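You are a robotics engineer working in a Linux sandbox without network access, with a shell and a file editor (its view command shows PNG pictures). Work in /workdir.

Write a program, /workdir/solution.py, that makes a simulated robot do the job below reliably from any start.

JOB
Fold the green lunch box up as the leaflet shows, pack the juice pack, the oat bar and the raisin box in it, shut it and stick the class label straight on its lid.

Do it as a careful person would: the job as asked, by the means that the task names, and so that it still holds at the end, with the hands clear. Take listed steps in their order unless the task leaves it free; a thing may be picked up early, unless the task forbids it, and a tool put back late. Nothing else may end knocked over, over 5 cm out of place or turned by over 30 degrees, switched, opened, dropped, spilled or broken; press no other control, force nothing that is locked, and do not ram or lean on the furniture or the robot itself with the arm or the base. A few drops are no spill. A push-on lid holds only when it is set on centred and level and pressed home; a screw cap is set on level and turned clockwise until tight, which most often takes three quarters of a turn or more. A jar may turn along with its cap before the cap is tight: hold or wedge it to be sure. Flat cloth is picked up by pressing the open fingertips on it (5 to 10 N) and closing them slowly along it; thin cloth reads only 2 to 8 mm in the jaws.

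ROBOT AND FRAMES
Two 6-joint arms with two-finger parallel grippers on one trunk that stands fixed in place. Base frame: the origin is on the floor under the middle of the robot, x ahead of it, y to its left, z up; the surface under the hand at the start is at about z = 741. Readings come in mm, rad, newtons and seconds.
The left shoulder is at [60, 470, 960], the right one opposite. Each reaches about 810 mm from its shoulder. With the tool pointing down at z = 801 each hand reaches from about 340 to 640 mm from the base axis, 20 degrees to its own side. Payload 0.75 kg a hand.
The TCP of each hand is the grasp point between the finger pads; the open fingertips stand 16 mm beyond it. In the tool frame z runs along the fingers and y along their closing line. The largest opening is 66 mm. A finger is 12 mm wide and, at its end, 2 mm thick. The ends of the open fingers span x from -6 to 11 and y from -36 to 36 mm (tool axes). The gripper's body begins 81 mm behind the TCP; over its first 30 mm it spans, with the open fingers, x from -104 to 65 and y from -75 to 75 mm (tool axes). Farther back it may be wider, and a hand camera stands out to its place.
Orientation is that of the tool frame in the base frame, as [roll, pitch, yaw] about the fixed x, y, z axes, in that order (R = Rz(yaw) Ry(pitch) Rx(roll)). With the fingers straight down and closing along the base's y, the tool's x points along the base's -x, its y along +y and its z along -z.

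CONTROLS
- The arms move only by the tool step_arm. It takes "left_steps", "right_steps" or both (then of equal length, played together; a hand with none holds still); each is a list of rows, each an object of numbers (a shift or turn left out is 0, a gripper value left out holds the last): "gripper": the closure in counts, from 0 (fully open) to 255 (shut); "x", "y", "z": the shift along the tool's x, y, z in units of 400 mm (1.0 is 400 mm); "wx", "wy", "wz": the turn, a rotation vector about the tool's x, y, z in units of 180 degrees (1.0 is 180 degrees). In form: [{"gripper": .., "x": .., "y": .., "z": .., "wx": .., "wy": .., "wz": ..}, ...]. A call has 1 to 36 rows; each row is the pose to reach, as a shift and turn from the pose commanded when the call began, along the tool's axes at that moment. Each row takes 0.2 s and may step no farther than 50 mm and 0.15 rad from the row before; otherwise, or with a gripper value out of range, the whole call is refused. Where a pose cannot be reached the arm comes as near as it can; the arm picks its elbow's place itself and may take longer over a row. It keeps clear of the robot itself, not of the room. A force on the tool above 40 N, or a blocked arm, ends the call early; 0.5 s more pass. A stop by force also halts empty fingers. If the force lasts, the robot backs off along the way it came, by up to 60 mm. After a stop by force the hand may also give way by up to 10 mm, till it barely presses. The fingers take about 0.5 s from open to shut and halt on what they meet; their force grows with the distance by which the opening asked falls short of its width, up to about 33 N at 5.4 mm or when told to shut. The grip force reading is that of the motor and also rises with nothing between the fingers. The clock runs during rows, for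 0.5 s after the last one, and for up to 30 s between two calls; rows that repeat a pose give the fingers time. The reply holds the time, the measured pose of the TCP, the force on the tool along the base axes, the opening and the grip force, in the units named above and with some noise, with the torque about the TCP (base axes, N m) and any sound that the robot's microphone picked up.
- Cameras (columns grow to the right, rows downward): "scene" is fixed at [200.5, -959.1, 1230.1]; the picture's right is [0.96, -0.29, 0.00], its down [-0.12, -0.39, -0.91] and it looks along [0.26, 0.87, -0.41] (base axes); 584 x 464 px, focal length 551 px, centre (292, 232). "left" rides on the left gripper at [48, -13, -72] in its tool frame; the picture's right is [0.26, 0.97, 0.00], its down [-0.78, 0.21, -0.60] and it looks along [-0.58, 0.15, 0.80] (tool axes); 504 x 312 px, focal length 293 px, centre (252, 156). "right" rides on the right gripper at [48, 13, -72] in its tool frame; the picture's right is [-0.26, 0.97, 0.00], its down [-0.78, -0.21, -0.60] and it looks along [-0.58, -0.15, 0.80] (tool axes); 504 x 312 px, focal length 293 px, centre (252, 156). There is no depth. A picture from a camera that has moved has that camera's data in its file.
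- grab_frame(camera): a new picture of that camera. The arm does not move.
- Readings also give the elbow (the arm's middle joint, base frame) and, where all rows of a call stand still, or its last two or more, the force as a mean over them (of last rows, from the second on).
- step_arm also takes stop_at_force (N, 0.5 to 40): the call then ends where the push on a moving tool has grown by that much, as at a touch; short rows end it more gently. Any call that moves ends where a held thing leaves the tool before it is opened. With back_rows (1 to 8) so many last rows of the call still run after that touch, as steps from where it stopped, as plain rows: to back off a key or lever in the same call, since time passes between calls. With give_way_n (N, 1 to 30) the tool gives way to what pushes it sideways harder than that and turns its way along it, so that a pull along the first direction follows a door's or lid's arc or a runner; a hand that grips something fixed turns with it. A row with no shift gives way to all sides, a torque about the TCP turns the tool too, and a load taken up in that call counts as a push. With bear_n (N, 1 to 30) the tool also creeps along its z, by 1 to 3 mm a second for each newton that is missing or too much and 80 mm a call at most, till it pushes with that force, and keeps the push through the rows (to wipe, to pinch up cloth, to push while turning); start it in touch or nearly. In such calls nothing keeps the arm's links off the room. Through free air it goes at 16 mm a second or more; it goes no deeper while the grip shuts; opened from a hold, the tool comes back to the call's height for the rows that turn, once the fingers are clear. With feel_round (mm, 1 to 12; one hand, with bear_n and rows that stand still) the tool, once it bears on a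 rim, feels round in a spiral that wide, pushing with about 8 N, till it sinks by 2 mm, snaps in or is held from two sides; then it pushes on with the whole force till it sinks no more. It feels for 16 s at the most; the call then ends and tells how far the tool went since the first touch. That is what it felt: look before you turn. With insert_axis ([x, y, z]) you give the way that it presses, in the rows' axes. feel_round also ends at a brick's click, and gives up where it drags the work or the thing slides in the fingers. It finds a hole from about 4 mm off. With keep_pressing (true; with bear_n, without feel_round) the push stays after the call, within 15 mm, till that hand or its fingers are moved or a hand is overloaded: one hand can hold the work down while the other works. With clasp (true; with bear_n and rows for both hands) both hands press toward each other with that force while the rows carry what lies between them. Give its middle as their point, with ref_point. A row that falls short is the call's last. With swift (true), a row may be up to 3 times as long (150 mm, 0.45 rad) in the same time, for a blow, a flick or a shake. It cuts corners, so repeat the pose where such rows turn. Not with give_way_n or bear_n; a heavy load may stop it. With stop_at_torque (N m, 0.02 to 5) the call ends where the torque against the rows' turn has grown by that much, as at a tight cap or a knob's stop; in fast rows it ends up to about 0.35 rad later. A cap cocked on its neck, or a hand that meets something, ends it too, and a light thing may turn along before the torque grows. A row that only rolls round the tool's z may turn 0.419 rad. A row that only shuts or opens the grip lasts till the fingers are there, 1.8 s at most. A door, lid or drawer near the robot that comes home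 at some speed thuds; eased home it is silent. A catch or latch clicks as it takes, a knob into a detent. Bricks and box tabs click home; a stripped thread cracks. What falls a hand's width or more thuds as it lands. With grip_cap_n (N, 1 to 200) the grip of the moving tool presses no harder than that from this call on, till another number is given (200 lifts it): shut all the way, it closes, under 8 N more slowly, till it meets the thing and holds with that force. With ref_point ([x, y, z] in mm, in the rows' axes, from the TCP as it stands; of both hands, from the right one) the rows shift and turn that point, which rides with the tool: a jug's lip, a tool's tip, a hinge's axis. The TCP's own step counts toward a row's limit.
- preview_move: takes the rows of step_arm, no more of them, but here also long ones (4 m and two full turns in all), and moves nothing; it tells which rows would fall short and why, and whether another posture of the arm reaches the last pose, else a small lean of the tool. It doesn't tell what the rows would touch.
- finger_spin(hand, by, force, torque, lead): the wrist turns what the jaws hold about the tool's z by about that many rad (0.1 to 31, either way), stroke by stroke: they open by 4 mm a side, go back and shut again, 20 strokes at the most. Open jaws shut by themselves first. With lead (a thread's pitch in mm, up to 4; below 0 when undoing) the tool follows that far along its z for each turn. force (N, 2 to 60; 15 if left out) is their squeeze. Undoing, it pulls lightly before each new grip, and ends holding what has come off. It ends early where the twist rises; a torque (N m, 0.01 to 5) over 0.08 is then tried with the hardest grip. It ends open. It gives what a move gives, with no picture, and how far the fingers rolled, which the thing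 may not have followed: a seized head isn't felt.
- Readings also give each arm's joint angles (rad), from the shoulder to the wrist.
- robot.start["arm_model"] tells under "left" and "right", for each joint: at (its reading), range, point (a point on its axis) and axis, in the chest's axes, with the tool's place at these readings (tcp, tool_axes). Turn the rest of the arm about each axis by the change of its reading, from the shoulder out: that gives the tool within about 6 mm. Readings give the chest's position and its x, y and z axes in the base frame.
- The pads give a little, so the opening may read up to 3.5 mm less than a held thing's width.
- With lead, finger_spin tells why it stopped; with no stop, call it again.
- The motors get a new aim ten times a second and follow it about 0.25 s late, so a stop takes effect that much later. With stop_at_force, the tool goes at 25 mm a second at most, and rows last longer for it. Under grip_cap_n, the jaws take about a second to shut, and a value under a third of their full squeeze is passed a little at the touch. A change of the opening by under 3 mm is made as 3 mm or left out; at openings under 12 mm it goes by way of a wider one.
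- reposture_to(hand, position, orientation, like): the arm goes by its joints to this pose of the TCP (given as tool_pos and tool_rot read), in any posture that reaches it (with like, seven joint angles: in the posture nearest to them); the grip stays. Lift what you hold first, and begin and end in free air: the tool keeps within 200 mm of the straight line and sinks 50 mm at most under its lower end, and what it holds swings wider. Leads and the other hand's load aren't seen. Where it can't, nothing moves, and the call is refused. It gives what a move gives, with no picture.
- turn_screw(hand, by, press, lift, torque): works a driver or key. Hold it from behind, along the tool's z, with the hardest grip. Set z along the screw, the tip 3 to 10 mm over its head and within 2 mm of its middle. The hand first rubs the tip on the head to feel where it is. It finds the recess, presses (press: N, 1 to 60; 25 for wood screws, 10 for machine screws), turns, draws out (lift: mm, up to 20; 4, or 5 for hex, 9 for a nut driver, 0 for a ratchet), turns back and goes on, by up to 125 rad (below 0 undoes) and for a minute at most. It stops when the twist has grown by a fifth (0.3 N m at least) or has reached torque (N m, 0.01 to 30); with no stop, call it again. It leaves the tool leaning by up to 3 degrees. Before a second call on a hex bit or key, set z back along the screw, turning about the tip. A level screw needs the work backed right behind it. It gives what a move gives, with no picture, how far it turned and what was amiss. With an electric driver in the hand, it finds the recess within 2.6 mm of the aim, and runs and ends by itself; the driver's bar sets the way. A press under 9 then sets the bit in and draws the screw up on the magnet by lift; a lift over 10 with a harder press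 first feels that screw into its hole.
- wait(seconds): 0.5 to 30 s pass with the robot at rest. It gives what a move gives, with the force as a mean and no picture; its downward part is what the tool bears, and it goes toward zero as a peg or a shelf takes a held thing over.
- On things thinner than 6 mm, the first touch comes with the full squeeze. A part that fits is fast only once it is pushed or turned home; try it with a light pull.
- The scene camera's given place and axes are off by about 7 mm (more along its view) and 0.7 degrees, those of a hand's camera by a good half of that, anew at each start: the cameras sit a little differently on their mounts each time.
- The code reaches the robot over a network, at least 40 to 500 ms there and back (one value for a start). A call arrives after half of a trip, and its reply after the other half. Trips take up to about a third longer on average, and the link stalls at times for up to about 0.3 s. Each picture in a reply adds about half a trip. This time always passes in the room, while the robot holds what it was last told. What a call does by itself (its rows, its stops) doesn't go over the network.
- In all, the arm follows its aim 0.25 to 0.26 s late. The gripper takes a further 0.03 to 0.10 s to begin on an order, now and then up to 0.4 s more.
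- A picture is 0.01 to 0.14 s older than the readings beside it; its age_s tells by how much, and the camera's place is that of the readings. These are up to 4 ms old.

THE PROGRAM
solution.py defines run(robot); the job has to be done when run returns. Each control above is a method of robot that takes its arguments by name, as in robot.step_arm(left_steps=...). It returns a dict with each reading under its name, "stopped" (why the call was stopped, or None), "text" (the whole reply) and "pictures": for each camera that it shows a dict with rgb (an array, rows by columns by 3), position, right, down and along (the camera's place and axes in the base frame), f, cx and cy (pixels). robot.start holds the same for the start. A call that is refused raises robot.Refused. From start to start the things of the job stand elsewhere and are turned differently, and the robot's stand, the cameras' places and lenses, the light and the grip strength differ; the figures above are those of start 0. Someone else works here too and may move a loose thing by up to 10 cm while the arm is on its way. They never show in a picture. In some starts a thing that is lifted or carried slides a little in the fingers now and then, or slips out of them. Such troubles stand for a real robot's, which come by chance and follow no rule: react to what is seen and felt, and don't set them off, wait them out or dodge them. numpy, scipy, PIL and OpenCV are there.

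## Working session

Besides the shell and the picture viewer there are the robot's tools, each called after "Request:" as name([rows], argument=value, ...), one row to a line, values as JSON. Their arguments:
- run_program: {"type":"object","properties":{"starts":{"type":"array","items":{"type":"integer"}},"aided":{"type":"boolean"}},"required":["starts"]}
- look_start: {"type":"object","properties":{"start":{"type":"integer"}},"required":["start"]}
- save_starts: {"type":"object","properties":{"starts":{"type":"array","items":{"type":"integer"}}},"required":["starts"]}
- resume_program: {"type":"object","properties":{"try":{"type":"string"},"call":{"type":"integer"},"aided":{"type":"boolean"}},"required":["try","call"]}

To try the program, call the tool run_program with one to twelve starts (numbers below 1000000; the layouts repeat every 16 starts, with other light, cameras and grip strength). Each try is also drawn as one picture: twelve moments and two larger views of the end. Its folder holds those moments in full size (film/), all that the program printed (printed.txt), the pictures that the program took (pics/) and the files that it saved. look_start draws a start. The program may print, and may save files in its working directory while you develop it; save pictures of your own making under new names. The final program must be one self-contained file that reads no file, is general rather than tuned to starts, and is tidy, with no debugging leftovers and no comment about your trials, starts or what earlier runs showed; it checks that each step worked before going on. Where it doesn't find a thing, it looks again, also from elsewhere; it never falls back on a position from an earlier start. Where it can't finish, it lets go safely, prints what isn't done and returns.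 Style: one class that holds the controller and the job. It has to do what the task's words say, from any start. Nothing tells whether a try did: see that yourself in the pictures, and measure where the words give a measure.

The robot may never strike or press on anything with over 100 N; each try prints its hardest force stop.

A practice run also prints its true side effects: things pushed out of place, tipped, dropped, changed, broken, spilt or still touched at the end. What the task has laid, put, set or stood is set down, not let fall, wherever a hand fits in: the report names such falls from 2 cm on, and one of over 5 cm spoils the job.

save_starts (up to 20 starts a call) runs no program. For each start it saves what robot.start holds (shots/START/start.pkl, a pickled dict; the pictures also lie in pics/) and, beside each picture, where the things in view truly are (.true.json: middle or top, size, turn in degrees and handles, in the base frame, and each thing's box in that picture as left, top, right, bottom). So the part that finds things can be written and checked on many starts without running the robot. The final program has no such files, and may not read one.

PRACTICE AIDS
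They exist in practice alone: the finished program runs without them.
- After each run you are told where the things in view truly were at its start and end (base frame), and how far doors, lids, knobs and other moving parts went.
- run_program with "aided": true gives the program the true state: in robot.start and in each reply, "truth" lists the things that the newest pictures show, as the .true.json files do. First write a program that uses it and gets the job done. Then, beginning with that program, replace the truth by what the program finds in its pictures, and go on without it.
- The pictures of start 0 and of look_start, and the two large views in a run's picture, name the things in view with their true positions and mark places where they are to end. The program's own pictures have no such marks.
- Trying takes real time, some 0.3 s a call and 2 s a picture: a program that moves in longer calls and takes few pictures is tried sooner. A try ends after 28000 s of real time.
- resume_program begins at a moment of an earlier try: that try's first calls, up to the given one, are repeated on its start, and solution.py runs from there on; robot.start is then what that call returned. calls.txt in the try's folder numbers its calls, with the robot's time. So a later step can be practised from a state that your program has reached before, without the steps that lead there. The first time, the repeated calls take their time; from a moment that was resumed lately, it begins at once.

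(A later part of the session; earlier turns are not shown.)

```bash
cd /workdir/dev; cat src/40_plan.py
```

```text
    # ---- Planning ----

    def obstacles(self, hand, without=(), other_posture=None):
        """Points on everything but the box and this arm."""
        other = HANDS[hand == 'left']
        other_arm = self.arm_bodies(other, self.posture(other) if other_posture is None else other_posture, OPEN)
        return self.cloud(self.room_bodies(without) + other_arm + [(self.pedestal, shift(SHOULDER[hand]))])

    def clearance(self, hand, q, opening, points):
        """How far the arm, with what it carries, keeps from the points, the table and itself."""
        bodies = self.arm_bodies(hand, q, opening)
        lowest = min(apply(pose, body.corners)[:, 2].min() for body, pose in bodies)
        return min(lowest - self.state[TABLE], self.gap(bodies, points), self.gap(bodies[4:6], self.cloud(bodies[3:4])) + 5)

    def joint_rows(self, hand, start, goal):
        """Postures from start to goal, near enough to each other to be rows."""
        poses = [self.forward(hand, q) for q in np.linspace(start, goal, 9)]
        need = max(max(norm(b[:3, 3] - a[:3, 3]) / 34, norm(turn_between(a, b)) / 6.2) for a, b in zip(poses, poses[1:]))
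        return np.linspace(start, goal, int(max(8 * need, np.abs(goal - start).max() / 0.25)) + 2)[1:]

    def route(self, hand, goal, opening):
        """A clear way to a posture, through raised postures if need be."""
        start = self.aim[hand] + self.offsets(hand)
        points = np.vstack([self.obstacles(hand), self.cloud(self.box_bodies())])
        ends = [self.clearance(hand, q, opening, points) - 2 for q in (start, goal)]
        for attempt in range(60):
            vias = [q - min(0.15 * attempt, 0.6) * vec(0, 1, 0, 0, 0, 0) + (attempt > 4) * self.random.normal(0, 0.2, 6)
                    for q in (start, goal)]
            if attempt > 4:
                vias = [q + (via - q) * self.random.uniform(0.3, 1.3) for q, via in zip((start, goal), vias)]
            stops = [start] + [np.clip(via, JOINT_LOW, JOINT_HIGH) for via in vias if attempt] + [goal]
            qs = np.vstack([self.joint_rows(hand, a, b) for a, b in zip(stops, stops[1:])])
            if all(self.clearance(hand, qs[i], opening, points) > min(18, ends[0] + 3 * i, ends[1] + 3 * max(len(qs) - 2 - i, 0))
                   for i in self.random.permutation(len(qs))):
                return qs
        raise Setback('there is no clear way for the arm')

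    def travel(self, hand, goal, opening=OPEN):
        """Takes a hand to a true posture and makes it the working hand."""
        if hand != self.hand:
            self.park(self.hand)
        opening = self.opening[hand] if self.load else opening
        qs = self.route(hand, goal, opening) - self.offsets(hand)
        self.hand = hand
        self.drive(hand, qs, [opening] * len(qs))
        if hand in self.adrift or np.abs(self.read_joints(hand) - qs[-1]).max() > 0.2:
            self.reposture(hand, qs[-1])

    def park(self, hand):
        if np.abs(self.posture(hand) - PARKED).max() > 0.15:
            self.hand = hand
            self.travel(hand, PARKED, OPEN)

    def venture(self, points):
        """How far the points lie beyond the space between the robot and the things, which is known to have no walls."""
        known = np.vstack([*SHOULDER.values(), self.cloud(self.box_bodies()), *(thing.pose[:3, 3] for thing in self.things.values())])
        bounds = ConvexHull(known[:, :2]).equations
        return (points[:, :2] @ bounds[:, :2].T + bounds[:, 2]).max(1)

    def look(self, target, toward=Z, distance=210.0, insist=4.0, hand=None, roll=None):
        """A hand camera's picture of the target, from as near to the given side as is handy."""
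        hand = hand or self.hand
        sides = [unit(toward)] + [vec(cos(a) * cos(e), sin(a) * cos(e), sin(e)) for e in (78, 60, 42) for a in range(0, 360, 30)]
        cameras = np.array([frame(target + distance * side, -side, vec(1, 0.1, 0.01)) @ turn(Z, spin)
                            for side in sides for spin in range(0, 360, 30)])
        cameras = cameras[self.venture((cameras @ inv(MOUNT[hand]))[:, :3, 3]) < 130]
        qs = self.inverse(hand, cameras @ inv(MOUNT[hand]), 1)
        cost = norm(qs - self.posture(hand), axis=1) + insist * norm(cameras[:, :3, 2] + unit(toward), axis=1)
        if roll is not None:
            cost += 2 * np.abs(qs[:, 5] - roll)
        points = np.vstack([self.obstacles(hand), self.cloud(self.box_bodies())])
        for i in np.argsort(cost):
            if self.joint_room(qs[i:i + 1]) > 0 and qs[i, 2] > 0.65 and self.clearance(hand, qs[i], OPEN, points) > 22:
                self.travel(hand, qs[i], OPEN)
                return self.snap(hand)
        raise Setback('there is no place to look from')

    @staticmethod
    def at_tip(pose, opening, finger=0):
        """The waypoint that puts the tip of a finger (-1 or 1), or the point between the tips, at a pose."""
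        return pose @ shift(-TIP - finger * opening / 2 * Y), opening

    def stroke_is_clear(self, hand, qs, openings, things, panels):
        """The whole hand keeps off the things; all but the fingers keeps off the table and these panels."""
        return all(self.gap(self.arm_bodies(hand, qs[i], openings[i]), things) > 7 and self.clearance(hand, qs[i], None, panels) > 0.5
                   for i in self.random.permutation(len(qs)))

    def review(self, doubts=None, slide=6.0):
        """Looks what a stroke has done to the box, from more sides if the first look shows too little."""
        self.loosen(slide, 3.0)
        views = [self.snap(self.hand)]
        for attempt, side in enumerate((None, 60, -60, 20, -100, 100)):
            if attempt == 3:
                self.park(self.hand)
                self.find_box([self.snap('scene')])
            if attempt:
                middle = self.cloud(self.box_bodies()).mean(0)
                views.append(self.look(middle, apply(turn(Z, self.state[YAW] + side), vec(0, -0.7, 1)), 300))
            some = [self.snap('scene')] + views[-2:]
            if (attempt > 1 or sum(self.agreement(view, self.state, self.panels)[0] for view in some) > 100) and self.observe(some, doubts):
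                if attempt > 1 or all(self.explains(some, self.state, 0.5, name) for name in doubts or ()):
                    return
        raise Setback('the box cannot be made out')

    def course(self, legs):
        """The poses and openings of a whole stroke, in coarse steps."""
        waypoints = sum(legs.values(), [])
        return self.rows(waypoints[:1] + waypoints, swing=12)

    def placed(self, place):
        """The estimate with the box at another place (x, y, yaw)."""
        state = self.state.copy()
        state[PLACE] = place
        return state

    def choose(self, stroke, margin=0.0):
        """The stroke with a hand, a first posture and a variant that make it; None if there are none."""
        if self.overlap(self.footing()[None], stroke.support)[0] < -10 or self.gap(self.room_bodies(), apply(self.footing(), stroke.swept)) < 4:
            return None
        panels = self.cloud(self.box_bodies(without=stroke.moving))
        options = []
        for rank, variant in enumerate(stroke.variants):
            poses, openings = self.course(stroke.plan(**variant))
            for hand, bend in itertools.product(*self.ways_for(stroke)):
                qs = self.inverse(hand, poses, bend)
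                room = self.joint_room(qs)
                if room > margin and self.arm_is_free(stroke, variant, hand, np.eye(4)[None])[0]:
                    cost = 0.2 * rank / len(stroke.variants) - min(room, 0.25) + 0.01 * norm(qs[0] - self.posture(hand))
                    cost += 0.08 * self.ways_tried[stroke.name, hand, str(variant)]
                    options.append((cost, hand, qs, openings, variant))
        for _, hand, qs, openings, variant in sorted(options, key=lambda option: option[0]):
            if self.stroke_is_clear(hand, qs, openings, self.obstacles(hand, stroke.touching, PARKED), panels):
                return (stroke, hand, qs[0], variant) if not stroke.after or self.choose(stroke.after) else None
        return None

    def perform(self, *strokes, may_shift=True):
        """Makes one of the strokes, once the hand has seen from close by, or from elsewhere, that its subject is still there."""
        confirmed = False
        for _ in range(5):
            stroke, hand, q, variant = self.get_ready(strokes, may_shift)
            if stroke.after:
                self.perform(stroke.after, may_shift=False)
                return self.perform(stroke._replace(after=None), may_shift=False)
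            planned, opening = stroke.plan(**variant)['enter'][0]
            self.travel(hand, q, opening)
            ready = self.sees(stroke.subject) or confirmed
            if not ready:
                self.review() if stroke.subject == 'box' else self.seek(stroke.subject)
            legs = stroke.plan(**variant)
            confirmed = norm(legs['enter'][0][0][:3, 3] - planned[:3, 3]) < 15
            if ready and confirmed:
                self.tries[stroke.name] += 1
                self.ways_tried[stroke.name, hand, str(variant)] += 1
                return stroke.act(legs, **variant)
        raise Setback(f'nothing stays in sight to {strokes[0].name}')

    def overlap(self, poses, points):
        """For each pose of the points, how far they lie within the part of the table that is known."""
        moved = poses[:, :2] @ np.insert(points, 3, 1, axis=1).T
        return -(self.table[:, :2] @ moved + self.table[:, 2:]).max((1, 2))

    def room_map(self, cloud):
        """Gives a function that tells for many moves of some points roughly how far they keep from a cloud of others."""
        corner, free = vec(-400, -800, self.state[TABLE] - 4), np.ones((180, 250, 40), bool)

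        def cells(moves, points):
            moved = np.float32(moves[:, :3] / 8) @ np.float32(np.insert(points, 3, 1, axis=1).T)
            return tuple(np.clip(np.int32(moved[:, i] - corner[i] / 8), 0, size - 1) for i, size in enumerate(free.shape))

        free[cells(np.eye(4)[None], cloud)] = False
        distance = 8 * distance_transform_edt(free)
        return lambda moves, points: in_batches(lambda some: distance[cells(some, points)].min(1), moves)

    def scope(self, stroke, moves, distance, only=None):
        """For each way to make a stroke (or only one leg): its joint room and first posture after each move of the box."""
        panels = self.cloud(self.box_bodies(without=stroke.moving))
        supported = (self.overlap(moves @ self.footing(), stroke.support) > 0) & (distance(moves @ self.footing(), stroke.swept) > 14)
        hands, bends = self.ways_for(stroke)
        for variant, hand in itertools.product(stroke.variants, hands):
            poses, openings = self.course({name: leg for name, leg in stroke.plan(**variant).items() if only in (None, name)})
            bodies = [body for pose in poses for body in self.hand_bodies(hand, pose)]
            clear = min(self.gap(bodies, panels, 2), self.cloud(bodies)[:, 2].min() - self.state[TABLE]) > 1
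            bodies += [body for waypoint in zip(poses, openings) for body in self.finger_bodies(*waypoint)]
            swept = thinned(self.cloud(bodies), 22)
            least = distance(np.eye(4)[None], swept)[0]
            if least > 19 or not self.choose(stroke._replace(variants=[variant], hands=[hand])):
                least = 19
            for bend in bends:
                first = self.inverse(hand, moves @ poses[0], bend)
                room = self.joint_room(first[:, None]) * supported * clear
                for some in poses[::5] + [np.array(poses)]:
                    room[room > 0] = in_batches(lambda moved: self.joint_room(self.inverse(hand, moved @ some, bend)), moves[room > 0, None])
                room[room > 0] *= distance(moves[room > 0], swept) >= max(least, 1)
                room[room > 0] *= self.arm_is_free(stroke, variant, hand, moves[room > 0])
                yield room, first

    def make_way(self, strokes, reach, margin):
        """Slides the box toward the nearest place within reach where one of the strokes can be made, as far as one grip goes."""
        room = self.cloud(self.room_bodies() + [(self.pedestal, shift(place)) for place in SHOULDER.values()])
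        state, distance = self.state, self.room_map(room[cKDTree(self.cloud(self.box_bodies())).query(room)[0] > 20])
        span, turns = (40, 1) if 'lid' in self.done else (reach // 20, 36)
        cells = corners(range(2 * span + 1), range(2 * span + 1), range(turns))
        places = state[PLACE] + (cells - (span, span, 0)) * (20, 20, 10)
        moves = standing(places, state[TABLE]) @ inv(self.footing())
        leeway = np.minimum(distance(moves, thinned(self.cloud(self.box_bodies()), 18)),
                            self.overlap(moves @ self.footing(), self.panels['floor'].body.corners) + 30)
        here = (cells == (span, span, 0)).all(1)
        free = leeway >= min(leeway[here][0], margin)
        cells, places, moves, here, cramp = cells[free], places[free], moves[free], here[free], np.maximum(40 - leeway[free], 0)
        graph, layers = self.slide_graph(cells, moves, cramp, distance)
        count, (cost, previous) = len(cells), dijkstra(graph, True, here.argmax(), True)
        rooms = np.array([self.room_for(stroke, moves, distance) for stroke in strokes])
        stretch = np.min([norm(places[:, :2] - shoulder[:2], axis=1) for shoulder in SHOULDER.values()], 0).clip(440)
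        cost = np.where((rooms.max(0) > 0.05) & ~here, cost[:count] + 5 * cramp + 3 * stretch - 1500 * rooms.sum(0), np.inf)
        for _ in range(25):
            path = [cost.argmin()]
            if np.isinf(cost[path[0]]):
                break
            self.state = self.placed(places[path[0]])
            possible = any(self.choose(stroke, 0.04) for stroke in strokes)
            self.state = state
            cost[np.abs(cells - cells[path[0]]).max(1) <= 1] = np.inf
            while previous[path[0]] >= 0:
                path.insert(0, previous[path[0]])
            held = np.array(list(itertools.takewhile(lambda node: node >= count, path[1:])))
            slide = layers[held[0] // count](places[held % count])
            if possible and self.choose(slide):
                self.perform(slide, may_shift=False)
                return True
        return False

    def expect(self, angles, spread=40, slide=12):
        """Looks how near some creases have come to the angles that a stroke should have left them at."""
        self.state = self.bent(angles)
        self.review({name: angle + spread for name, angle in angles.items()}, slide)

    def slide_graph(self, cells, moves, cramp, distance):
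        """The efforts of sliding the box between cells: one layer of nodes for the box let go, and one for each grip on it."""
        pairs = cKDTree(cells, boxsize=(99, 99, 36)).query_pairs(1.5, output_type='ndarray')
        a, b = np.vstack([pairs, pairs[:, ::-1]]).T
        effort = norm(wrap(cells[a] - cells[b], 36), axis=1) * (10 + cramp[a] + cramp[b])
        count = len(cells)

        def links(starts, ends, efforts):
            return sparse.csr_matrix((np.float32(efforts), (starts, ends)), (count, 999 * count))

        layers, parts = [None], [links([], [], [])]
        for way in (self.sliding, self.towing, self.dragging):
            stroke = way(self.state[PLACE][None])
            for (start, _), (room, posture) in zip(self.scope(stroke, moves, distance), self.scope(stroke, moves, distance, 'leave')):
                taken, held, base = np.flatnonzero(start > 0.03), np.flatnonzero(room > 0.03), len(layers) * count
                follows = (np.minimum(room[a], room[b]) > 0.03) & ((cells[a, 2] == cells[b, 2]) | (way != self.dragging))
                follows[follows] = np.abs(posture[a[follows]] - posture[b[follows]]).max(1) < 0.5
                if len(taken):
                    parts[0] += links(taken, taken + base, 400 - 200 * start[taken])
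                    parts.append(links(a[follows], b[follows] + base, effort[follows]) + links(held, held, np.ones(len(held))))
                    layers.append(way)
        graph = sparse.vstack(parts)
        graph.resize(len(layers) * count, len(layers) * count)
        return graph, layers

    def get_ready(self, strokes, may_shift=True):
        """Chooses the first of the strokes that is within reach, sliding the box till there is one."""
        for _ in range(8):
            choice = next(filter(None, map(self.choose, strokes)), None)
            if choice:
                return choice
            if not may_shift:
                break
            if not (self.make_way(strokes, 280, 15) or 'room' in self.done and self.make_way(strokes, 480, 10)):
                if 'room' in self.done:
                    raise NoRoom(f'there is no room to {strokes[0].name}')
                self.make_room()
                return self.get_ready(strokes)
        raise Setback(f'the hand cannot get there to {strokes[0].name}')

    def arm_is_free(self, stroke, variant, hand, moves):
        """For each move of the box: whether the arm keeps off it while the stroke tips it over."""
        free = np.ones(len(moves), bool)
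        for tilt in stroke.tilts:
            held = inv(self.footing() @ stroke.tilts[-1]) @ stroke.plan(**variant)['lead'][-1][0]
            boxes = moves @ self.footing() @ tilt
            waist, rise = np.degrees(self.inverse(hand, boxes @ held, 1)[:, :2] + (0, ELBOW_OFFSET)).T
            upper_arm = UPPER_ARM * np.c_[polar(sin(rise), waist).T, cos(rise)]
            shoulder, elbow = (np.einsum('nji,nj->ni', boxes[:, :3, :3], SHOULDER[hand] + way - boxes[:, :3, 3]) for way in (0, upper_arm))
            line = np.vstack([np.linspace(elbow, end, 9) for end in (shoulder, apply(held, -HAND * Z))])
            card = cKDTree(apply(inv(self.footing()), self.cloud(self.box_bodies())))
            free &= np.isinf(card.query(line, distance_upper_bound=52)[0]).all(0)
        return free

    def ways_for(self, stroke):
        """The hands and wrist bends that may make a stroke. The wrist must not flip over with food in the fingers."""
        hands = [hand for hand in stroke.hands if hand in self.workers or len(stroke.hands) == 1]
        return hands, (1,) if set(stroke.touching) & set(FOOD) else (1, -1)

    def track(self, angles, slide):
        """Looks how far the box has slid, along its own axes, while the hand brought some creases to about these angles."""
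        before, self.state = self.state, self.bent(angles)
        self.loosen(slide)
        self.doubt(angles)
        self.observe([self.snap('scene'), self.snap(self.hand)], scales=(8, 5, 2.5, 1))
        return apply(inv(self.footing(before)), self.state[:3])
```

```bash
cd /workdir; sed -i "s|^    O=pickle.load|    if not __import__('os').path.exists(d+'/log.pkl'): continue\n    O=pickle.load|" /tmp/a.py; timeout 500 python3 /tmp/a.py
```

```text
review 0.6 23 [ 8.  37.7 37.9]
review 0.7 26 [3.2 7.6 9.7]
review 0.78 41 [1.6 6.4 8.3]
review 0.84 170 [1.1 3.2 8.6]
review 0.9 742 [0.9 1.9 6. ]
sees 0.6 5 [ 2.4 10.2 15. ]
sees 0.7 15 [1.1 4.9 7.4]
sees 0.78 21 [0.9 3.1 8.3]
sees 0.84 109 [0.9 3.  6. ]
sees 0.9 714 [ 0.9  1.9 15.9]
[('115_start10', 59, np.float64(6.8), np.float64(0.74), 117, 0), ('115_start10', 77, np.float64(6.8), np.float64(0.85), 145, 0), ('115_start10', 78, np.float64(5.7), np.float64(0.88), 51, 1), ('115_start11', 92, np.float64(15.9), np.float64(0.98), 50, 1), ('115_start13', 53, np.float64(8.5), np.float64(0.77), 153, 0), ('115_start9', 42, np.float64(5.2), np.float64(0.88), 152, 0), ('115_start9', 66, np.float64(16.5), np.float64(0.64), 64, 0), ('115_start9', 73, np.float64(37.8), np.float64(0.62), 58, 0), ('115_start9', 80, np.float64(37.9), np.float64(0.64), 58, 0), ('115_start9', 94, np.float64(35.0), np.float64(0.66), 58, 0), ('115_start9', 101, np.float64(36.4), np.float64(0.65), 57, 0), ('115_start9', 108, np.float64(36.6), np.float64(0.66), 58, 0), ('115_start9', 115, np.float64(37.0), np.float64(0.65), 57, 0), ('115_start9', 122, np.float64(37.9), np.float64(0.63), 60, 0), ('115_start9', 129, np.float64(37.2), np.float64(0.66), 56, 0), ('118_start12', 33, np.float64(5.3), np.float64(0.83), 148, 0), ('118_start12', 64, np.float64(8.0),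 np.float64(0.85), 144, 0), ('118_start12', 65, np.float64(7.5), np.float64(0.82), 91, 1), ('118_start12', 80, np.float64(15.0), np.float64(0.63), 138, 1), ('118_start14', 42, np.float64(5.3), np.float64(0.77), 97, 0), ('118_start15', 39, np.float64(6.8), np.float64(0.83), 143, 0), ('118_start15', 40, np.float64(5.4), np.float64(0.87), 144, 1), ('118_start15', 55, np.float64(8.6), np.float64(0.86), 173, 0), ('118_start15', 56, np.float64(6.3), np.float64(0.91), 172, 1), ('118_start8', 47, np.float64(5.5), np.float64(0.86), 129, 0), ('118_start8', 49, np.float64(9.2), np.float64(0.68), 125, 0), ('118_start8', 50, np.float64(6.0), np.float64(0.85), 138, 1), ('118_start9', 44, np.float64(5.1), np.float64(0.87), 104, 0), ('118_start9', 48, np.float64(4.5), np.float64(0.89), 156, 0), ('118_start9', 56, np.float64(9.7), np.float64(0.77), 128, 0), ('118_start9', 57, np.float64(8.3), np.float64(0.83), 106, 1), ('121_start13', 49, np.float64(8.3), np.float64(0.79), 148, 0), ('121_start13', 50, np.float64(7.9), np.float64(0.71), 263, 0), ('121_start13', 51, np.float64(7.4), np.float64(0.75), 277, 0), ('121_start13', 52, np.float64(5.5), np.float64(0.85), 137, 1), ('121_start21', 25, np.float64(6.5), np.float64(0.75), 206, 0), ('121_start21', 47, np.float64(4.7), np.float64(0.89), 104, 0), ('121_start23', 37, np.float64(5.5), np.float64(0.76), 119, 0), ('121_start23', 83, np.float64(8.0), np.float64(0.79), 173, 0), ('121_start23', 84, np.float64(7.4), np.float64(0.75), 44, 1), ('121_start26', 47, np.float64(5.1), np.float64(0.84), 101, 0), ('128_start1', 35, np.float64(6.0), np.float64(0.93), 170, 0), ('128_start1', 36, np.float64(4.9), np.float64(0.85), 135, 1), ('128_start10', 49, np.float64(4.5), np.float64(0.76), 109, 0), ('128_start11', 34, np.float64(7.3), np.float64(0.61), 166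, 0), ('128_start11', 35, np.float64(5.6), np.float64(0.82), 231, 0), ('128_start11', 100, np.float64(6.2), np.float64(0.74), 136, 0), ('128_start11', 102, np.float64(8.0), np.float64(0.69), 144, 0), ('128_start11', 103, np.float64(6.6), np.float64(0.72), 83, 1), ('128_start21', 31, np.float64(6.7), np.float64(0.77), 210, 0), ('128_start27', 50, np.float64(5.2), np.float64(0.84), 137, 0), ('128_start30', 55, np.float64(4.6), np.float64(0.93), 46, 1), ('128_start30', 94, np.float64(6.4), np.float64(0.79), 94, 0), ('128_start30', 95, np.float64(6.4), np.float64(0.83), 187, 0), ('128_start30', 96, np.float64(5.6), np.float64(0.94), 35, 1), ('128_start31', 50, np.float64(8.0), np.float64(0.64), 118, 0)]
```

```bash
cd /workdir/dev; cat src/30_sight.py
```

```text
    # ---- Seeing: one Kalman estimate of the box, the joint offsets and the cameras' mounts ----

    def snap(self, camera):
        return self.prepare(camera, self.robot.grab_frame(camera=camera)['pictures'][camera])

    def prepare(self, camera, picture):
        """A picture with its colours balanced, and what is needed to draw the scene into it."""
        rgb = cv2.GaussianBlur(np.float32(picture['rgb']), (0, 0), 0.7)
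        grey = rgb[(rgb.min(2) > 50) & (rgb.max(2) < 245) & (rgb[..., 1] < 1.12 * rgb[..., 0]) & (rgb.min(2) > 0.6 * rgb.max(2))]
        if len(grey) > 10000:
            self.casts[camera].append(np.median(grey / grey[:, 1:2], axis=0))
        rgb /= np.median(self.casts[camera] or [np.ones(3)], axis=0)
        red, green, blue = np.moveaxis(rgb, 2, 0)
        excess = np.minimum(green - red, 3 * (green - blue))
        card = np.clip((excess / (green + 8) - 0.06) / 0.28, 0, 1)
        mount = frame(np.array(picture['position'], float), np.array(picture['along']), np.array(picture['down']))
        joints = {hand: self.read_joints(hand) for hand in HANDS}
        if camera in HANDS:
            mount = inv(self.forward(camera, joints[camera])) @ mount
        return SimpleNamespace(
            camera=camera, rgb=rgb, excess=excess, card=card, mount=mount, joints=joints, jitter=np.zeros(6),
            vote=(2 * card - 1) * np.clip((rgb.max(2) - 30) / 25, 0, 1), focal=picture['f'],
            centre=vec(picture['cx'], picture['cy']) - 0.5, widths={hand: self.reply[hand + '_gripper_width'] for hand in HANDS})

    def eye(self, view, state=None):
        """The camera's true pose and focal length."""
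        errors = (self.state if state is None else state)[BLOCK[view.camera]:][:13]
        mount = errors[6:12] + view.jitter
        pose = view.mount @ shift(mount[3:]) @ turn(mount[:3])
        if view.camera in HANDS:
            pose = self.forward(view.camera, view.joints[view.camera] + np.radians(errors[:6])) @ pose
        return pose, view.focal * (1 + errors[12] / 100)

    def project(self, view, points, state=None):
        pose, focal = self.eye(view, state)
        local = (points - pose[:3, 3]) @ pose[:3, :3]
        return view.centre + focal * local[..., :2] / np.maximum(local[..., 2:], 1.0)

    def on_level(self, view, pixels, height):
        """The points at this height that the pixels show."""
        pose, focal = self.eye(view)
        rays = np.insert((pixels - view.centre) / focal, 2, 1, axis=-1) @ pose[:3, :3].T
        return pose[:3, 3] + rays * (height - pose[2, 3]) / np.minimum(rays[..., 2:], -1e-3)

    @staticmethod
    def sample(image, pixels):
        pixels = np.float32(pixels)
        return cv2.remap(image, pixels[..., 0], pixels[..., 1], cv2.INTER_LINEAR)

    @staticmethod
    def in_picture(view, pixels, border=4):
        return ((pixels > border) & (pixels < np.array(view.card.shape[::-1]) - 1 - border)).all(-1)

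    def screened(self, view, points, state=None, without=()):
        """Which points the robot or the other things may hide in this view."""
        state = self.state if state is None else state
        eye = self.eye(view, state)[0][:3, 3]
        result = self.hidden(eye, points, self.room_bodies(without), 4)
        for hand in HANDS:
            q = view.joints[hand] + np.radians(state[BLOCK[hand]:][:6])
            bodies = self.arm_bodies(hand, q, view.widths[hand])
            if hand == view.camera:
                result |= self.hidden(eye, points, bodies[6:], 2.5)
            else:
                result |= self.hidden(eye, points, bodies + [(self.pedestal, shift(SHOULDER[hand]))], 8)
        return result

    def edges(self, view, state, names):
        """Points on those rims of the panels' green faces that stand out, with their pixels and normals in the picture.

        A fold stands out only in the box's outline; a cut rim does so too where its brown core shows.
        """
        eye = self.eye(view, state)[0][:3, 3]
        poses = self.panel_poses(state)
        parts = []
        for name in names:
            panel, pose = self.panels[name], poses[name]
            inside = apply(inv(pose), eye)[2] > CARD / 2
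            folded = (np.abs(state[panel.creases]) > 45) & np.where(panel.creases == panel.index, not inside, name != 'floor')
            used = (panel.creases == 0) | folded
            cut, outward = panel.creases[used] == 0, panel.outward[used] @ pose[:3, :3].T
            moved_by = np.zeros((used.sum(), STATES))
            moved_by[:, list(range(CREASES.start)) + panel.chain] = 1
            near, far = (apply(pose, panel.rim[used] + np.outer(cut & face, CARD * Z)) for face in (inside, not inside))
            parts.append((near, far, cut, outward, np.cross(outward, pose[:3, 2]), moved_by))
        points, far, cut, outward, along, moved_by = (np.concatenate(part) for part in zip(*parts))
        pixels, behind, inner, ahead = self.project(view, np.array([points, far, points - 25 * outward, points + along]), state)
        normals = unit(ahead - pixels)[:, ::-1] * (1, -1)
        depth = ((pixels - inner) * normals).sum(1)
        normals *= np.sign(depth)[:, None]
        distinct = self.sample(self.silhouette(view, state), (pixels + np.where(cut, 3.5, 2)[:, None] * normals)[None])[0] == 0
        distinct |= ((behind - pixels) * normals).sum(1) > 1.2
        kept = np.flatnonzero(distinct & self.in_picture(view, pixels) & (np.abs(depth) > 3) & (norm(points - eye, axis=1) > 45))
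        both = np.vstack([points[kept], points[kept] - outward[kept] * 75 * cut[kept, None] / np.abs(depth[kept, None])])
        covered = self.hidden(eye, both + 0.5 * unit(eye - both), self.box_bodies(state)).reshape(2, -1).any(0)
        kept = kept[~covered & ~self.screened(view, points[kept], state)]
        weights = np.minimum(1, norm(ahead - pixels, axis=1))
        return points[kept], pixels[kept], normals[kept], weights[kept], moved_by[kept]

    def silhouette(self, view, state):
        mask = np.zeros(view.card.shape, np.uint8)
        for body, pose in self.box_bodies(state):
            pixels = np.clip(self.project(view, apply(pose, body.corners), state), -4000, 4000)
            cv2.fillConvexPoly(mask, cv2.convexHull(np.int32(np.round(4 * pixels))), 1, shift=2)
        return mask

    def match(self, view, pixels, normals, scale):
        """How far along each normal the green ends, and how clearly."""
        steps = np.arange(-8, 9)
        lines = pixels[:, None] + scale * steps[:, None] * normals[:, None]
        card = self.sample(view.card, lines)
        drop = (card[:, :-3] + card[:, 1:-2] - card[:, 2:-1] - card[:, 3:]) / 2 * self.in_picture(view, lines[:, 3:], 0)
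        places = steps[1:-2] + 0.5
        if scale > 1:
            drop *= self.sample(view.vote, lines)[:, 3:] < -0.5
        best = (drop / (1 + (places / 5) ** 2)).argmax(1)
        offsets = places[best]
        if scale == 1:
            fall = np.maximum(-np.diff(self.sample(view.excess, lines)), 1e-3) ** 2
            fall *= np.abs(steps[1:] - 0.5 - offsets[:, None]) <= 2
            offsets = (fall * (steps[1:] - 0.5)).sum(1) / fall.sum(1)
        return scale * offsets, drop[np.arange(len(best)), best]

    def twists(self, view, state):
        """For each entry of the estimate and of the view's jitter, the motion (turn, shift) that it stands for."""
        twists = np.zeros((STATES + 6, 6))

        def about(axis, point):
            return np.radians(np.r_[axis, np.cross(point, axis)])

        twists[:3, 3:] = np.eye(3)
        twists[YAW] = about(Z, state[:3])
        for name, pose in self.panel_poses(state).items():
            panel, way = (self.panels['back'], -1) if name == 'floor' else (self.panels[name], 1)
            twists[self.panels[name].index] = about(way * pose[:3, :3] @ panel.axis, apply(pose, panel.pivot))
        first, pose = BLOCK[view.camera], self.eye(view, state)[0]
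        if view.camera in HANDS:
            links = self.links(view.camera, view.joints[view.camera] + np.radians(state[first:first + 6]))
            twists[first:first + 6] = [about(link[:3, axis], link[:3, 3]) for link, axis in zip(links, JOINT_AXES)]
        twists[first + 6:first + 9] = [about(axis, pose[:3, 3]) for axis in pose[:3, :3].T]
        twists[first + 9:first + 12, 3:] = pose[:3, :3].T
        twists[STATES:] = twists[first + 6:first + 12]
        return twists

    def residuals(self, view, state, names, scale):
        """The misfit of the box's edges in pixels, their weights, and how the estimate moves them."""
        points, pixels, normals, weights, moved_by = self.edges(view, state, names)
        if not len(points):
            return np.zeros(0), np.zeros(0), np.zeros((0, STATES + 6))
        offsets, clearness = self.match(view, pixels, normals, scale)
        weights = weights * (clearness > (0.5 if scale > 1 else 0.2))
        if scale > 1:
            weights *= self.sample(self.silhouette(view, state), (pixels + (8 + scale) * normals)[None])[0] == 0
        pose, focal = self.eye(view, state)
        slant = ((pixels - view.centre) * normals).sum(1)
        pull = np.c_[focal * normals, -slant] @ pose[:3, :3].T / ((points - pose[:3, 3]) @ pose[:3, 2])[:, None]
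        moved_by[:, CREASES.stop:] = -1
        slopes = np.c_[np.cross(points, pull), pull] @ self.twists(view, state).T * np.c_[moved_by, -np.ones((len(points), 6))]
        slopes[:, BLOCK[view.camera] + 12] = slant / 100
        return offsets, weights, slopes

    def fit(self, views, state, scales, names):
        """Refines a guess against the views, from coarse to fine, held by what was known before."""
        size = STATES + 6 * len(views)
        known = np.diag(np.r_[np.zeros(STATES), np.tile([0.08] * 3 + [0.4] * 3, len(views)) ** -2.0])
        known[:STATES, :STATES] = inv(self.covariance)
        before, guess = (np.r_[values, np.zeros(size - STATES)] for values in (self.state, state))
        for scale in scales:
            parts = []
            for i, view in enumerate(views):
                own = STATES + 6 * i + np.arange(6)
                view.jitter = guess[own]
                offsets, weights, slopes = self.residuals(view, guess[:STATES], names, scale)
                wide = np.zeros((len(offsets), size))
                wide[:, np.r_[:STATES, own]] = slopes
                parts.append((offsets, weights, wide))
            offsets, weights, slopes = (np.concatenate(part) for part in zip(*parts))
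            step = np.zeros(size)
            for tolerance in (4, 2, 1, 1):
                trust = weights / (1 + ((offsets - slopes @ step) / (tolerance * scale)) ** 2) ** 2 / (1.5 * scale) ** 2
                information = known + slopes.T * trust @ slopes
                step = np.linalg.solve(information, slopes.T @ (trust * offsets) + known @ (before - guess))
            guess = guess + step
        return guess[:STATES], inv(information)[:STATES, :STATES]

    def agreement(self, view, state, names, tolerance=2.5):
        """The length of rim that should show, and how much of it does. In deep shade it need not show."""
        _, pixels, normals, weights, _ = self.edges(view, state, names)
        if not len(pixels):
            return np.zeros(2)
        offsets, clearness = self.match(view, pixels, normals, 1)
        found = np.clip(clearness / 0.25, 0, 1) * np.exp(-0.5 * (offsets / tolerance) ** 2)
        lit = self.sample(view.rgb, (pixels - 3 * normals)[None])[0].max(1) > 35
        return vec(weights @ np.maximum(lit, found), weights @ found)

    def likeness(self, views, state):
        """How well a guess explains the views, by area and by edges."""
        return sum((view.vote * self.silhouette(view, state)).sum() + self.agreement(view, state, self.panels) @ (-25, 60)
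                   for view in views)

    def search(self, views, state, reach, yaws):
        """The place on the table, within reach of the guess, where the box covers most green."""
        state = state.copy()
        points = apply(inv(self.footing(state)), self.cloud(self.box_bodies(state)))
        points = points[self.random.choice(len(points), 300, replace=False)]
        for span, turns in ((reach, yaws), (reach / 8, np.arange(-8, 9, 2))):
            places = state[:3] + corners(*[np.linspace(-span, span, 25)] * 2, (0,))
            turns = state[YAW] + turns
            scores = np.array([sum(self.sample(view.vote, self.project(view, places[:, None] + apply(turn(Z, yaw), points))).sum(1)
                                   for view in views) for yaw in turns])
            i, j = np.unravel_index(scores.argmax(), scores.shape)
            state[:3], state[YAW] = places[j], turns[i]
        return state

    def loosen(self, slide=6.0, bend=2.0):
        """Allows for what a touch may have done to the box."""
        doubt = np.zeros(STATES)
        doubt[[BOX_X, BOX_Y, YAW]] = slide, slide, slide / 2
        doubt[TIPPED:CREASES.stop] = np.where(np.abs(self.state[TIPPED:CREASES.stop]) > 4, bend, bend / 2)
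        doubt[[self.panels[name].index for name in self.locked_creases()]] = 0
        self.covariance += np.diag(doubt ** 2)

    def observe(self, views, doubts=None, scales=(5, 2.5, 1, 1)):
        """Updates the estimate from the views. The doubts give, for some creases, the largest angle that they may have."""
        doubts = doubts or {}
        steady = set(self.panels).difference(*map(self.carried_by, doubts))
        self.doubt(doubts)
        for lost in (False, True):
            state = self.state
            if lost:
                self.loosen(slide=40)
                state = self.search(views, state, 130, np.arange(-40, 41, 8))
            if doubts:
                state = self.fit(views, state, scales[:-1], steady)[0]
            for name in list(doubts) * min(len(doubts), 2):
                state = self.scan(views, state, name, doubts[name])
            state, covariance = self.fit(views, state, scales, self.panels)
            if self.explains(views, state, 0.3):
                for _ in range(2):
                    name, better = self.stray_crease(views, state)
                    if not name:
                        break
                    self.doubt([name])
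                    state, covariance = self.fit(views, better, scales, self.panels)
            if self.explains(views, state, 0.6):
                self.state, self.covariance = state, covariance
                return True
        return False

    def doubt(self, names):
        for name in names:
            self.covariance[self.panels[name].index, self.panels[name].index] += 20 ** 2

    def explains(self, views, state, share, crease=None):
        """Whether that share of the rims shows where a guess has them: all rims, or those that a crease moves."""
        expected, found = sum(self.agreement(view, state, self.carried_by(crease) if crease else self.panels) for view in views)
        self.quality = (expected, found)
        return found > max(share * expected, 6 if crease else 15)

    def scan(self, views, state, name, most):
        """The guess with one crease at the angle that explains the views best."""
        least = -18 * (self.angle(self.panels[name].parent) > 45)
        angle = max(spread(least, most, 3), key=lambda angle: self.likeness(views, self.bent({name: angle}, state)) - 3 * abs(angle - self.angle(name)))
        return self.bent({name: angle}, state)

    def stray_crease(self, views, state):
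        """A crease that stands clearly elsewhere than a guess has it, or None, and the guess put right."""
        options = [(self.likeness(views, state) + 500, None, state)]
        for name in list(self.panels)[1:]:
            expected, found = sum(self.agreement(view, state, self.carried_by(name)) for view in views)
            if found < 0.5 * expected - 3 and name not in self.locked_creases():
                better = self.scan(views, state, name, 105)
                if np.abs(better - state).max() > 8:
                    options.append((self.likeness(views, better), name, better))
        return max(options, key=lambda option: option[0])[1:]
```

```bash
cd /workdir/dev; cat reobs.py; cat core.py; cat harness.py
```

```text
# reobs.py run[:a-b]... : redo logged observations offline; prints those whose worst crease error or result differs
from core import *
TN={'front':'front wall','back':'back wall','lid':'lid','flap':'tuck flap'}
for _s in SIDES: TN.update({f'{_s} front ear':f'{_s} front ear',f'{_s} back ear':f'{_s} back ear',f'{_s} outer':f'{_s} outer wall',f'{_s} wing':f'{_s} lid wing'})
for a in sys.argv[1:]:
    run,_,rg=a.partition(':'); R=Replay(run); j=R.j; t0=time.time(); n=0
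    ks=range(*[int(x)+i for i,x in enumerate(rg.split('-'))]) if rg else range(len(R.log['obs']))
    for k in [k for k in ks if k<len(R.log['obs'])]:
        views=R.load(k); o=R.o; d=o['doubts']; n+=1
        if isinstance(d,(list,tuple)): d={x[0][0]:x[2] for x in d}
        j.done={s for s in SIDES if j.angle(s+' inner')>80}
        ok=j.observe(views,d,*o['a'],**o['k']); T=o['seen']
        ch=[f"{m}:{o['after'][j.panels[m].index]:.0f}>{j.angle(m):.0f}({T[t]['now'] if t in T else -99:.0f})" for m,t in {**{m:'' for m in list(j.panels)[1:]},**TN}.items() if abs(o['after'][j.panels[m].index]-j.angle(m))>5]
        if ch or ok!=o['ok']: print(run,k,o['ok'],ok,'%d/%d'%j.quality[::-1],*ch)
    print(run,n,'obs %.1fs each'%((time.time()-t0)/n))
import glob,pickle,json,sys,time
SRC=''.join(open(f).read() for f in sorted(glob.glob('/workdir/dev/src/*.py')))
open('/tmp/core_all.py','w').write(SRC)
exec(compile(SRC,'/tmp/core_all.py','exec'))
np.set_printoptions(precision=2,suppress=True,linewidth=200)
def fake(start): return LunchBoxJob(SimpleNamespace(start=start))
def overlay(j,v,state=None,k=2):
    state=j.state if state is None else state
    im=cv2.resize(np.uint8(np.clip(v.rgb,0,255))[...,::-1],None,fx=k,fy=k,interpolation=cv2.INTER_CUBIC)
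    P,u,n,w,_=j.edges(v,state,j.panels)
    if len(u):
        o,c=j.match(v,u,n,1)
        for a,oo,cc in zip(u,o,c): cv2.circle(im,tuple(map(int,np.round((a+.5)*k-.5))),1,(0,255,255) if cc>.2 and abs(oo)<2 else (0,0,255),-1)
    return im
def sheet(ims,cols,out='/tmp/m.png'):
    h=max(i.shape[0] for i in ims);w=max(i.shape[1] for i in ims)
    W=np.zeros((h*((len(ims)+cols-1)//cols),w*min(cols,len(ims)),3),np.uint8)
    for k,i in enumerate(ims): W[h*(k//cols):][:i.shape[0],w*(k%cols):][:,:i.shape[1]]=i
    cv2.imwrite(out,W)
def truth(i):
    T={}
    for f in glob.glob(f'/workdir/shots/{i}/pics/*.true.json'):
        for t in json.load(open(f))['things']: T[t['name']]=t
    return T
class Replay:
    def __init__(s,name):
        s.dir=min(glob.glob(f'/workdir/runs/{name}*'),key=len); s.log=pickle.load(open(s.dir+'/log.pkl','rb')); s.j=fake(next(iter(s.log['pics'].values()))['reply']); s.j.workers=list(HANDS)
    def view(s,n,cam):
        e=s.log['pics'][n,cam]; s.j.reply=e['reply']
        F=sorted(glob.glob(s.dir+'/pics/*.png'),key=lambda f:int(f.split('/')[-1].split('_')[0])); K=[int(l.split()[0]) for l in open(s.dir+'/calls.txt') if 'grab_frame' in l]; f=F[K.index(n)-len(K)]; assert cam in f.split('/')[-1]
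        return s.j.prepare(cam,dict(e['pic'],rgb=cv2.imread(f)[...,::-1]))
    def load(s,k):
        o=s.o=s.log['obs'][k]; j=s.j; j.state=o['state'].copy(); j.covariance=o['cov'].copy(); j.casts={c:list(x)*5 for c,x in o['casts'].items()}
        j.things={n:SimpleNamespace(body=solid(c),pose=p) for n,(c,p) in pickle.loads(o['things']).items()}
        return [s.view(*v) for v in o['views']]
    def at(s,mark):
        d=pickle.loads(s.log['ck'][mark]); s.j.__dict__.update(d); j=s.j
        for h in HANDS: j.reply=dict(j.reply,**{h+'_joint angles':np.insert(j.aim[h]*JOINT_SIGN[h],2,0)})
        return j
def why(j,st,hands=None,lim=-0.3):
    panels=j.cloud(j.box_bodies(without=st.moving))
    for v in st.variants[:40]:
        poses,op=j.course(st.plan(**v))
        for hand in hands or j.ways_for(st)[0]:
            for b in(1,-1):
                qs=j.inverse(hand,poses,b); room=j.joint_room(qs)
                if room>lim:
                    other=HANDS[hand=='left']
                    O=dict({n:j.cloud([(t.body,t.pose)]) for n,t in j.things.items() if n not in st.touching},plate=j.cloud(j.room_bodies()[:1]),ped=j.cloud([(j.pedestal,shift(SHOULDER[hand]))]),arm=j.cloud(j.arm_bodies(other,PARKED,OPEN)))
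                    g={n:min(j.gap(j.arm_bodies(hand,q,o),P) for q,o in zip(qs,op)) for n,P in O.items()}
                    m=np.minimum(qs-JOINT_LOW,JOINT_HIGH-qs).min(0)
                    print(*[x if isinstance(x,str) else np.round(x[:2,3] if np.ndim(x)==2 else x) for x in v.values()],hand,b,'room %.2f j%d'%(room,m.argmin()),{n:round(x) for n,x in g.items() if x<8},'clear %.0f'%min(j.clearance(hand,q,None,panels) for q in qs))
def mockat(i,mark='end'):
    j=fake(pickle.load(open(f'/workdir/shots/{i}/start.pkl','rb'))); j.__dict__.update(pickle.loads(pickle.load(open(f'/tmp/mock{i}/log.pkl','rb'))['ck'][mark]))
    for h in HANDS: j.reply=dict(j.reply,**{h+'_joint angles':np.insert(j.aim[h]*JOINT_SIGN[h],2,0)})
    return j
def plan_view(j,extra=None,k=.35):
    im=np.full((int(1200*k),int(1900*k),3),255,np.uint8); f=lambda P:np.int32(np.c_[(950-P[:,1])*k,(1100-P[:,0])*k])
    cv2.polylines(im,[cv2.convexHull(f(np.array(j.on_table)))],True,(200,150,0))
    for b,p in j.room_bodies()+[(j.pedestal,shift(s)) for s in SHOULDER.values()]: cv2.polylines(im,[cv2.convexHull(f(apply(p,b.corners)))],True,(0,0,200))
    for b,p in j.box_bodies(): cv2.polylines(im,[cv2.convexHull(f(apply(p,b.corners)))],True,(0,140,0))
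    if extra is not None:
        for u in f(extra): cv2.circle(im,tuple(map(int,u)),1,(0,0,0),-1)
    return im

import builtins,pickle,base64,zlib,time,traceback
np.set_printoptions(precision=1,suppress=True,linewidth=220)
MOCK=None
_out=open('out.txt','w')
def print(*a): builtins.print(*[x[:150] if isinstance(x,str) and x.startswith('Setback') else x for x in a],file=_out,flush=True)
TN={'front':'front wall','back':'back wall','lid':'lid','flap':'tuck flap'}
for _s in SIDES:
    TN.update({f'{_s} front ear':f'{_s} front ear',f'{_s} back ear':f'{_s} back ear',f'{_s} outer':f'{_s} outer wall',f'{_s} top':f'{_s} wall top',f'{_s} inner':f'{_s} inner wall',f'{_s} wing':f'{_s} lid wing'})
def abbr(n): return ''.join(w[0] for w in n.split()) if ' ' in n else {'lid':'lid'}.get(n,n[:2])
class Spy:
    def __init__(s,r): s.r=r; s.start=r.start; s.Refused=r.Refused; s.n=0; s.truth={}; s.new={}; s.note(r.start); s.log=[]
    def note(s,L):
        s.new={t['name'].replace('green lunch box ',''):t for t in L.get('truth') or []}; s.truth.update(s.new)
    def __getattr__(s,name):
        def call(**k):
            L=getattr(s.r,name)(**k); s.n+=1; s.note(L)
            if name!='grab_frame':
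                extra=[l for l in L['text'].split('\n') if not l.startswith(('left_','right_','t:','chest','left joints','right joints','stops so far'))]
                if extra: print('  !',s.n,' '.join(extra).split(';')[0][:110])
            return L
        return call
KEEP=('aim','adrift','push','variant','command','friction','opening','hand','things','casts','state','covariance','load','workers','table','memory','clicks','done','tries','packed','middle','on_table','label_across')
class Dev(LunchBoxJob):
    verbose=0; cheat=False
    def __init__(s,robot):
        super().__init__(Spy(robot)); s.obs=[]; s.pics={}; s.ck={}; s.finds=[]
        if CKPT:
            d=pickle.loads(zlib.decompress(base64.b85decode(CKPT))); s.robot.n=d.pop('n'); s.robot.truth=d.pop('truth'); s.__dict__.update(d); s.load=None
    def mark(s,name):
        s.ck[name]=pickle.dumps(dict({k:getattr(s,k) for k in KEEP if hasattr(s,k) and k!='load'},n=s.robot.n,truth=s.robot.truth)); print('== MARK',name,s.robot.n,'t',s.reply['t'],'cpu',round(time.process_time()))
    def prepare(s,cam,pic):
        v=super().prepare(cam,pic); v.n=s.robot.n
        s.pics[v.n,cam]=dict(pic={k:x for k,x in pic.items() if k!='rgb'},reply={k:x for k,x in s.reply.items() if k not in('pictures','truth','text','arm_model')},truth=s.robot.new,state=s.state.copy())
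        return v
    def brief(s,T=None):
        T=s.robot.new if T is None else T; b=T.get('green lunch box'); o=''
        if b: o='d%s %.1f t%s '%(apply(inv(s.footing()),vec(*b['centre'])-1.5*Z),wrap(b['yaw']-s.state[YAW]),b['tilt'])
        return o+' '.join('%s=%.0f'%(abbr(n),T[t]['now']) for n,t in TN.items() if t in T and abs(T[t]['now']-s.angle(n))>1.5)
    def observe(s,views,doubts=None,*a,**k):
        s.obs.append(dict(views=[(v.n,v.camera) for v in views],doubts=doubts,a=a,k=k,state=s.state.copy(),cov=s.covariance.copy(),things=pickle.dumps({n:(t.body.corners,t.pose) for n,t in s.things.items()}),casts={c:[np.median(x,0)] if x else [] for c,x in s.casts.items()},truth=dict(s.robot.truth)))
        old=s.state.copy(); ok=super().observe(views,doubts,*a,**k); T={}
        for v in views: T.update(s.pics[v.n,v.camera]['truth'])
        s.obs[-1].update(after=s.state.copy(),seen=T,ok=ok)
        print('obs%d'%(len(s.obs)-1),views[-1].n,''.join(v.camera[0] for v in views),'ok' if ok else 'FAIL','%d/%d'%s.quality[::-1],'mv %.0f %.0f'%(norm((s.state-old)[:2]),(s.state-old)[YAW]),' '.join('%s:%.0f'%(abbr(n) if n!='floor' else 'tip',s.angle(n)) for n,p in s.panels.items() if abs(s.state-old)[p.index]>2),'|',s.brief(T))
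        if s.cheat:
            for n,t in TN.items():
                if t in T and abs(T[t]['now']-s.angle(n))>3: s.state[s.panels[n].index]=T[t]['now']
        return ok
    chunk=0
    def move(s,w,*a,**k):
        if s.chunk and len(w)>s.chunk+2:
            p=k.get('push',0); p0=s.push
            for i in range(0,len(w),s.chunk): s.move(w[i:i+s.chunk],*a,**dict(k,push=p and p0+(p-p0)*min(1,(i+s.chunk)/len(w))))
            return
        try: super().move(w,*a,**k)
        finally:
            if s.verbose:
                R=s.footing()[:3,:3]
                print('  mv',s.robot.n,'err',(apply(s.tool(),TIP)-apply(w[-1][0],TIP))@R,'F',(np.array(s.reply[s.hand+'_contact_force'])@R).round(),'w %.0f/%.1f %.0f'%(w[-1][1],s.width(),s.reply[s.hand+'_gripper_force']),'p%.0f'%s.push,*([np.int32(1000*(s.read_joints(s.hand)-s.aim[s.hand])),''.join('-0+'[int(round(f))+1] for f in s.friction[s.hand])] if s.verbose>1 else []))
            if s.trace: s.S('  >')
    trace=False; shown={}
    def S(s,tag,all=False):
        s.robot.grab_frame(camera='scene'); T=s.robot.truth; b=T['green lunch box']; o=[]
        for n,t in TN.items():
            if t in T and abs(T[t]['now']-s.shown.get(n,0))>1.5: o.append('%s=%.0f'%(abbr(n),T[t]['now'])); s.shown[n]=T[t]['now']
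        if s.handpics: s.robot.grab_frame(camera=s.hand)
        if o or tag!='  >': print(tag,s.robot.n,'t%.0f w%.1f p%.0f'%(s.reply['t'],s.width(),s.push),'box %.0f %.0f'%tuple(apply(inv(s.footing()),vec(*b['centre']))[:2]),round(wrap(b['yaw']-s.state[YAW])),b['tilt'],*o)
    def perform(s,*strokes,**k):
        def spy(st):
            if hasattr(st.act,'spied'): return st
            def act(legs,**v):
                d=s.state[:3]-SHOULDER[s.hand]
                print('DO',s.last,'t%.0f'%s.reply['t'],st.name.replace(' the ',' '),s.hand[0],*[x if isinstance(x,str) else np.int32(x[:2,3] if np.ndim(x)==2 else x) for x in v.values()],'@%.0f %.0f %.0f'%(*s.state[:2],wrap(s.state[YAW])),'r%.0f/%.0f'%(norm(d[:2]),wrap(s.state[YAW]-bearing(d))))
                if MOCK: MOCK.doing=st.name
                if st.name.split()[0] in s.watch: s.trace=True
                try: return st.act(legs,**v)
                finally:
                    s.trace=False
                    if st.name.split()[0] in('lift','fold','lock','shut','right'): s.S('  =')
                    if st.name.split()[0] in('pack','stick','press'): s.items()
            act.spied=1; return st._replace(act=act)
        return super().perform(*map(spy,strokes),**k)
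    def get_ready(s,*a):
        r=super().get_ready(*a)
        s.ck['s%d'%s.robot.n]=pickle.dumps(dict({k:getattr(s,k) for k in KEEP if hasattr(s,k) and k!='load'},n=s.robot.n,truth=s.robot.truth)); s.last=s.robot.n
        return r
    watch=(); caps=dict(lift=5,fold=5,lock=1,shut=2,pack=3,set=3,take=5,stick=1,clear=3)
    def is_stuck(s):
        return s.setbacks>3 or any(c>s.caps.get(n.split()[0],99) for n,c in s.tries.items() if not (n.split()[0] in('lock','shut') and n.split()[2] in s.done))
    def T(s,r,chunk=0,hand=False):
        def act(legs,**v):
            s.trace=True; s.chunk=chunk; s.handpics=hand
            try: r.act(legs,**v)
            finally: s.trace=False; s.chunk=0; s.handpics=False
        return r._replace(act=act)
    def peeling(s,*w):
        r=super().peeling(*w)
        def act(legs,**v): print('  way',w); r.act(legs,**v)
        return r._replace(act=act)
    handpics=False
    def items(s):
        if MOCK: return
        T=s.robot.truth; b=T['back wall']; yaw=bearing(b['axis']); yaw=s.state[YAW]+wrap(yaw-s.state[YAW],180)
        B=shift(vec(*b['centre'][:2],s.state[TABLE]))@turn(Z,yaw)@shift(-54*Y)
        print('  items',*['%s %s %.0f t%s;'%(n[:3],apply(inv(B),vec(*T[n]['centre'])).round(),wrap(T[n]['yaw']-yaw,180),T[n]['tilt']) for n in list(FOOD)+['class label'] if n in T and norm(vec(*T[n]['centre'])-B[:3,3])<120])
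    def find(s,view,name,near,reach):
        rec=dict(view=(view.n,view.camera),name=name,near=near,reach=reach,state=s.state.copy(),things=pickle.dumps({n:(t.body.corners,t.pose) for n,t in s.things.items()}),casts={c:[np.median(x,0)] if x else [] for c,x in s.casts.items()})
        ok=super().find(view,name,near,reach); t=s.pics[view.n,view.camera]['truth'].get({'feeder':'class label'}.get(name,name)); s.finds.append(dict(rec,truth=t))
        if t and view.camera!='scene':
            P=shift(vec(*t['centre']))@turn(Z,t['yaw']); D=inv(P)@s.things[name].pose if ok else None
            if not ok or s.lk<.75 or norm(D[:2,3])>15 or abs(wrap(bearing(D[:,0]),180))>4:
                print('find%d'%(len(s.finds)-1),view.n,name,reach,'%.2f'%s.lk,*([D[:3,3],round(wrap(bearing(D[:,0]),180))] if ok else ['FAIL']))
                if s.cheat and name in FOOD and (not ok or norm(D[:2,3])>9 or abs(wrap(bearing(D[:,0]),180))>8):
                    P[2,3]=s.state[TABLE]+FOOD[name][2]/2; s.things[name]=SimpleNamespace(body=solid(corners(*np.outer(FOOD[name],(-.5,.5)))),pose=P); ok=True
        return ok
    def glimpse(s,*a):
        r=super().glimpse(*a); s.lk=r[0]; return r
    lk=1
    def why(s,st,hand='left',chart=True):
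        make,variants,moving=st.plan,st.variants,st.moving
        R=np.arange(260,661,50); A=np.arange(-180,180,10); M=np.full((len(R),len(A)),-1.); PP=s.panel_poses()
        for v in variants:
            poses,_=s.course(make(**v)); B=[(b,p) for p in poses for b in [s.lens[hand]]+s.gripper]
            g={n:s.gap(B,apply(PP[n],s.panels[n].body.cloud)) for n in s.panels if n not in moving}; g['table']=min(apply(p,b.corners)[:,2].min() for b,p in B)-s.state[TABLE]
            bad={n:round(x) for n,x in g.items() if x<1}
            if bad: print(*v.values(),bad); continue
            mv=np.array([[s.footing(s.placed((60+r,SHOULDER[hand][1],a))) for a in A] for r in R])@inv(s.footing())
            for b in(1,-1): M=np.maximum(M,s.joint_room(s.inverse(hand,mv[:,:,None]@np.array(poses),b)))
        d=s.state[:3]-SHOULDER[hand]; print('    -180     -90      0        90   now r %.0f yaw %.0f'%(norm(d[:2]),wrap(s.state[YAW]-bearing(d))))
        for r,m in zip(R,M):
            if chart and m.max()>0: print(r,''.join('#' if x>.15 else '+' if x>0 else '.' for x in m))
    def check_things(s):
        T=s.robot.truth; o=''
        for n,t in s.things.items():
            k={'feeder':'class label'}.get(n,n)
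            if k in T: o+=' %s %s %.1f'%(n[:3],t.pose[:3,3]-T[k]['centre'],wrap(bearing(t.pose[:,0])-T[k]['yaw'],180))
        print('things',o)
    def angles(s,cam='scene'):
        s.snap(cam); T=s.robot.truth; print('   now',' '.join('%s=%.0f'%(abbr(n),T[t]['now']) for n,t in TN.items() if t in T and abs(T[t]['now'])>2))
def run(robot):
    j=Dev(robot)
    try: test(j)
    except Exception as e: print(*['%s:%d'%(f.name,f.lineno) for f in traceback.extract_tb(e.__traceback__)][1:],repr(e))
    finally:
        j.mark('end'); pickle.dump(dict(obs=j.obs,pics=j.pics,ck=j.ck,finds=j.finds),open('log.pkl','wb'))
```

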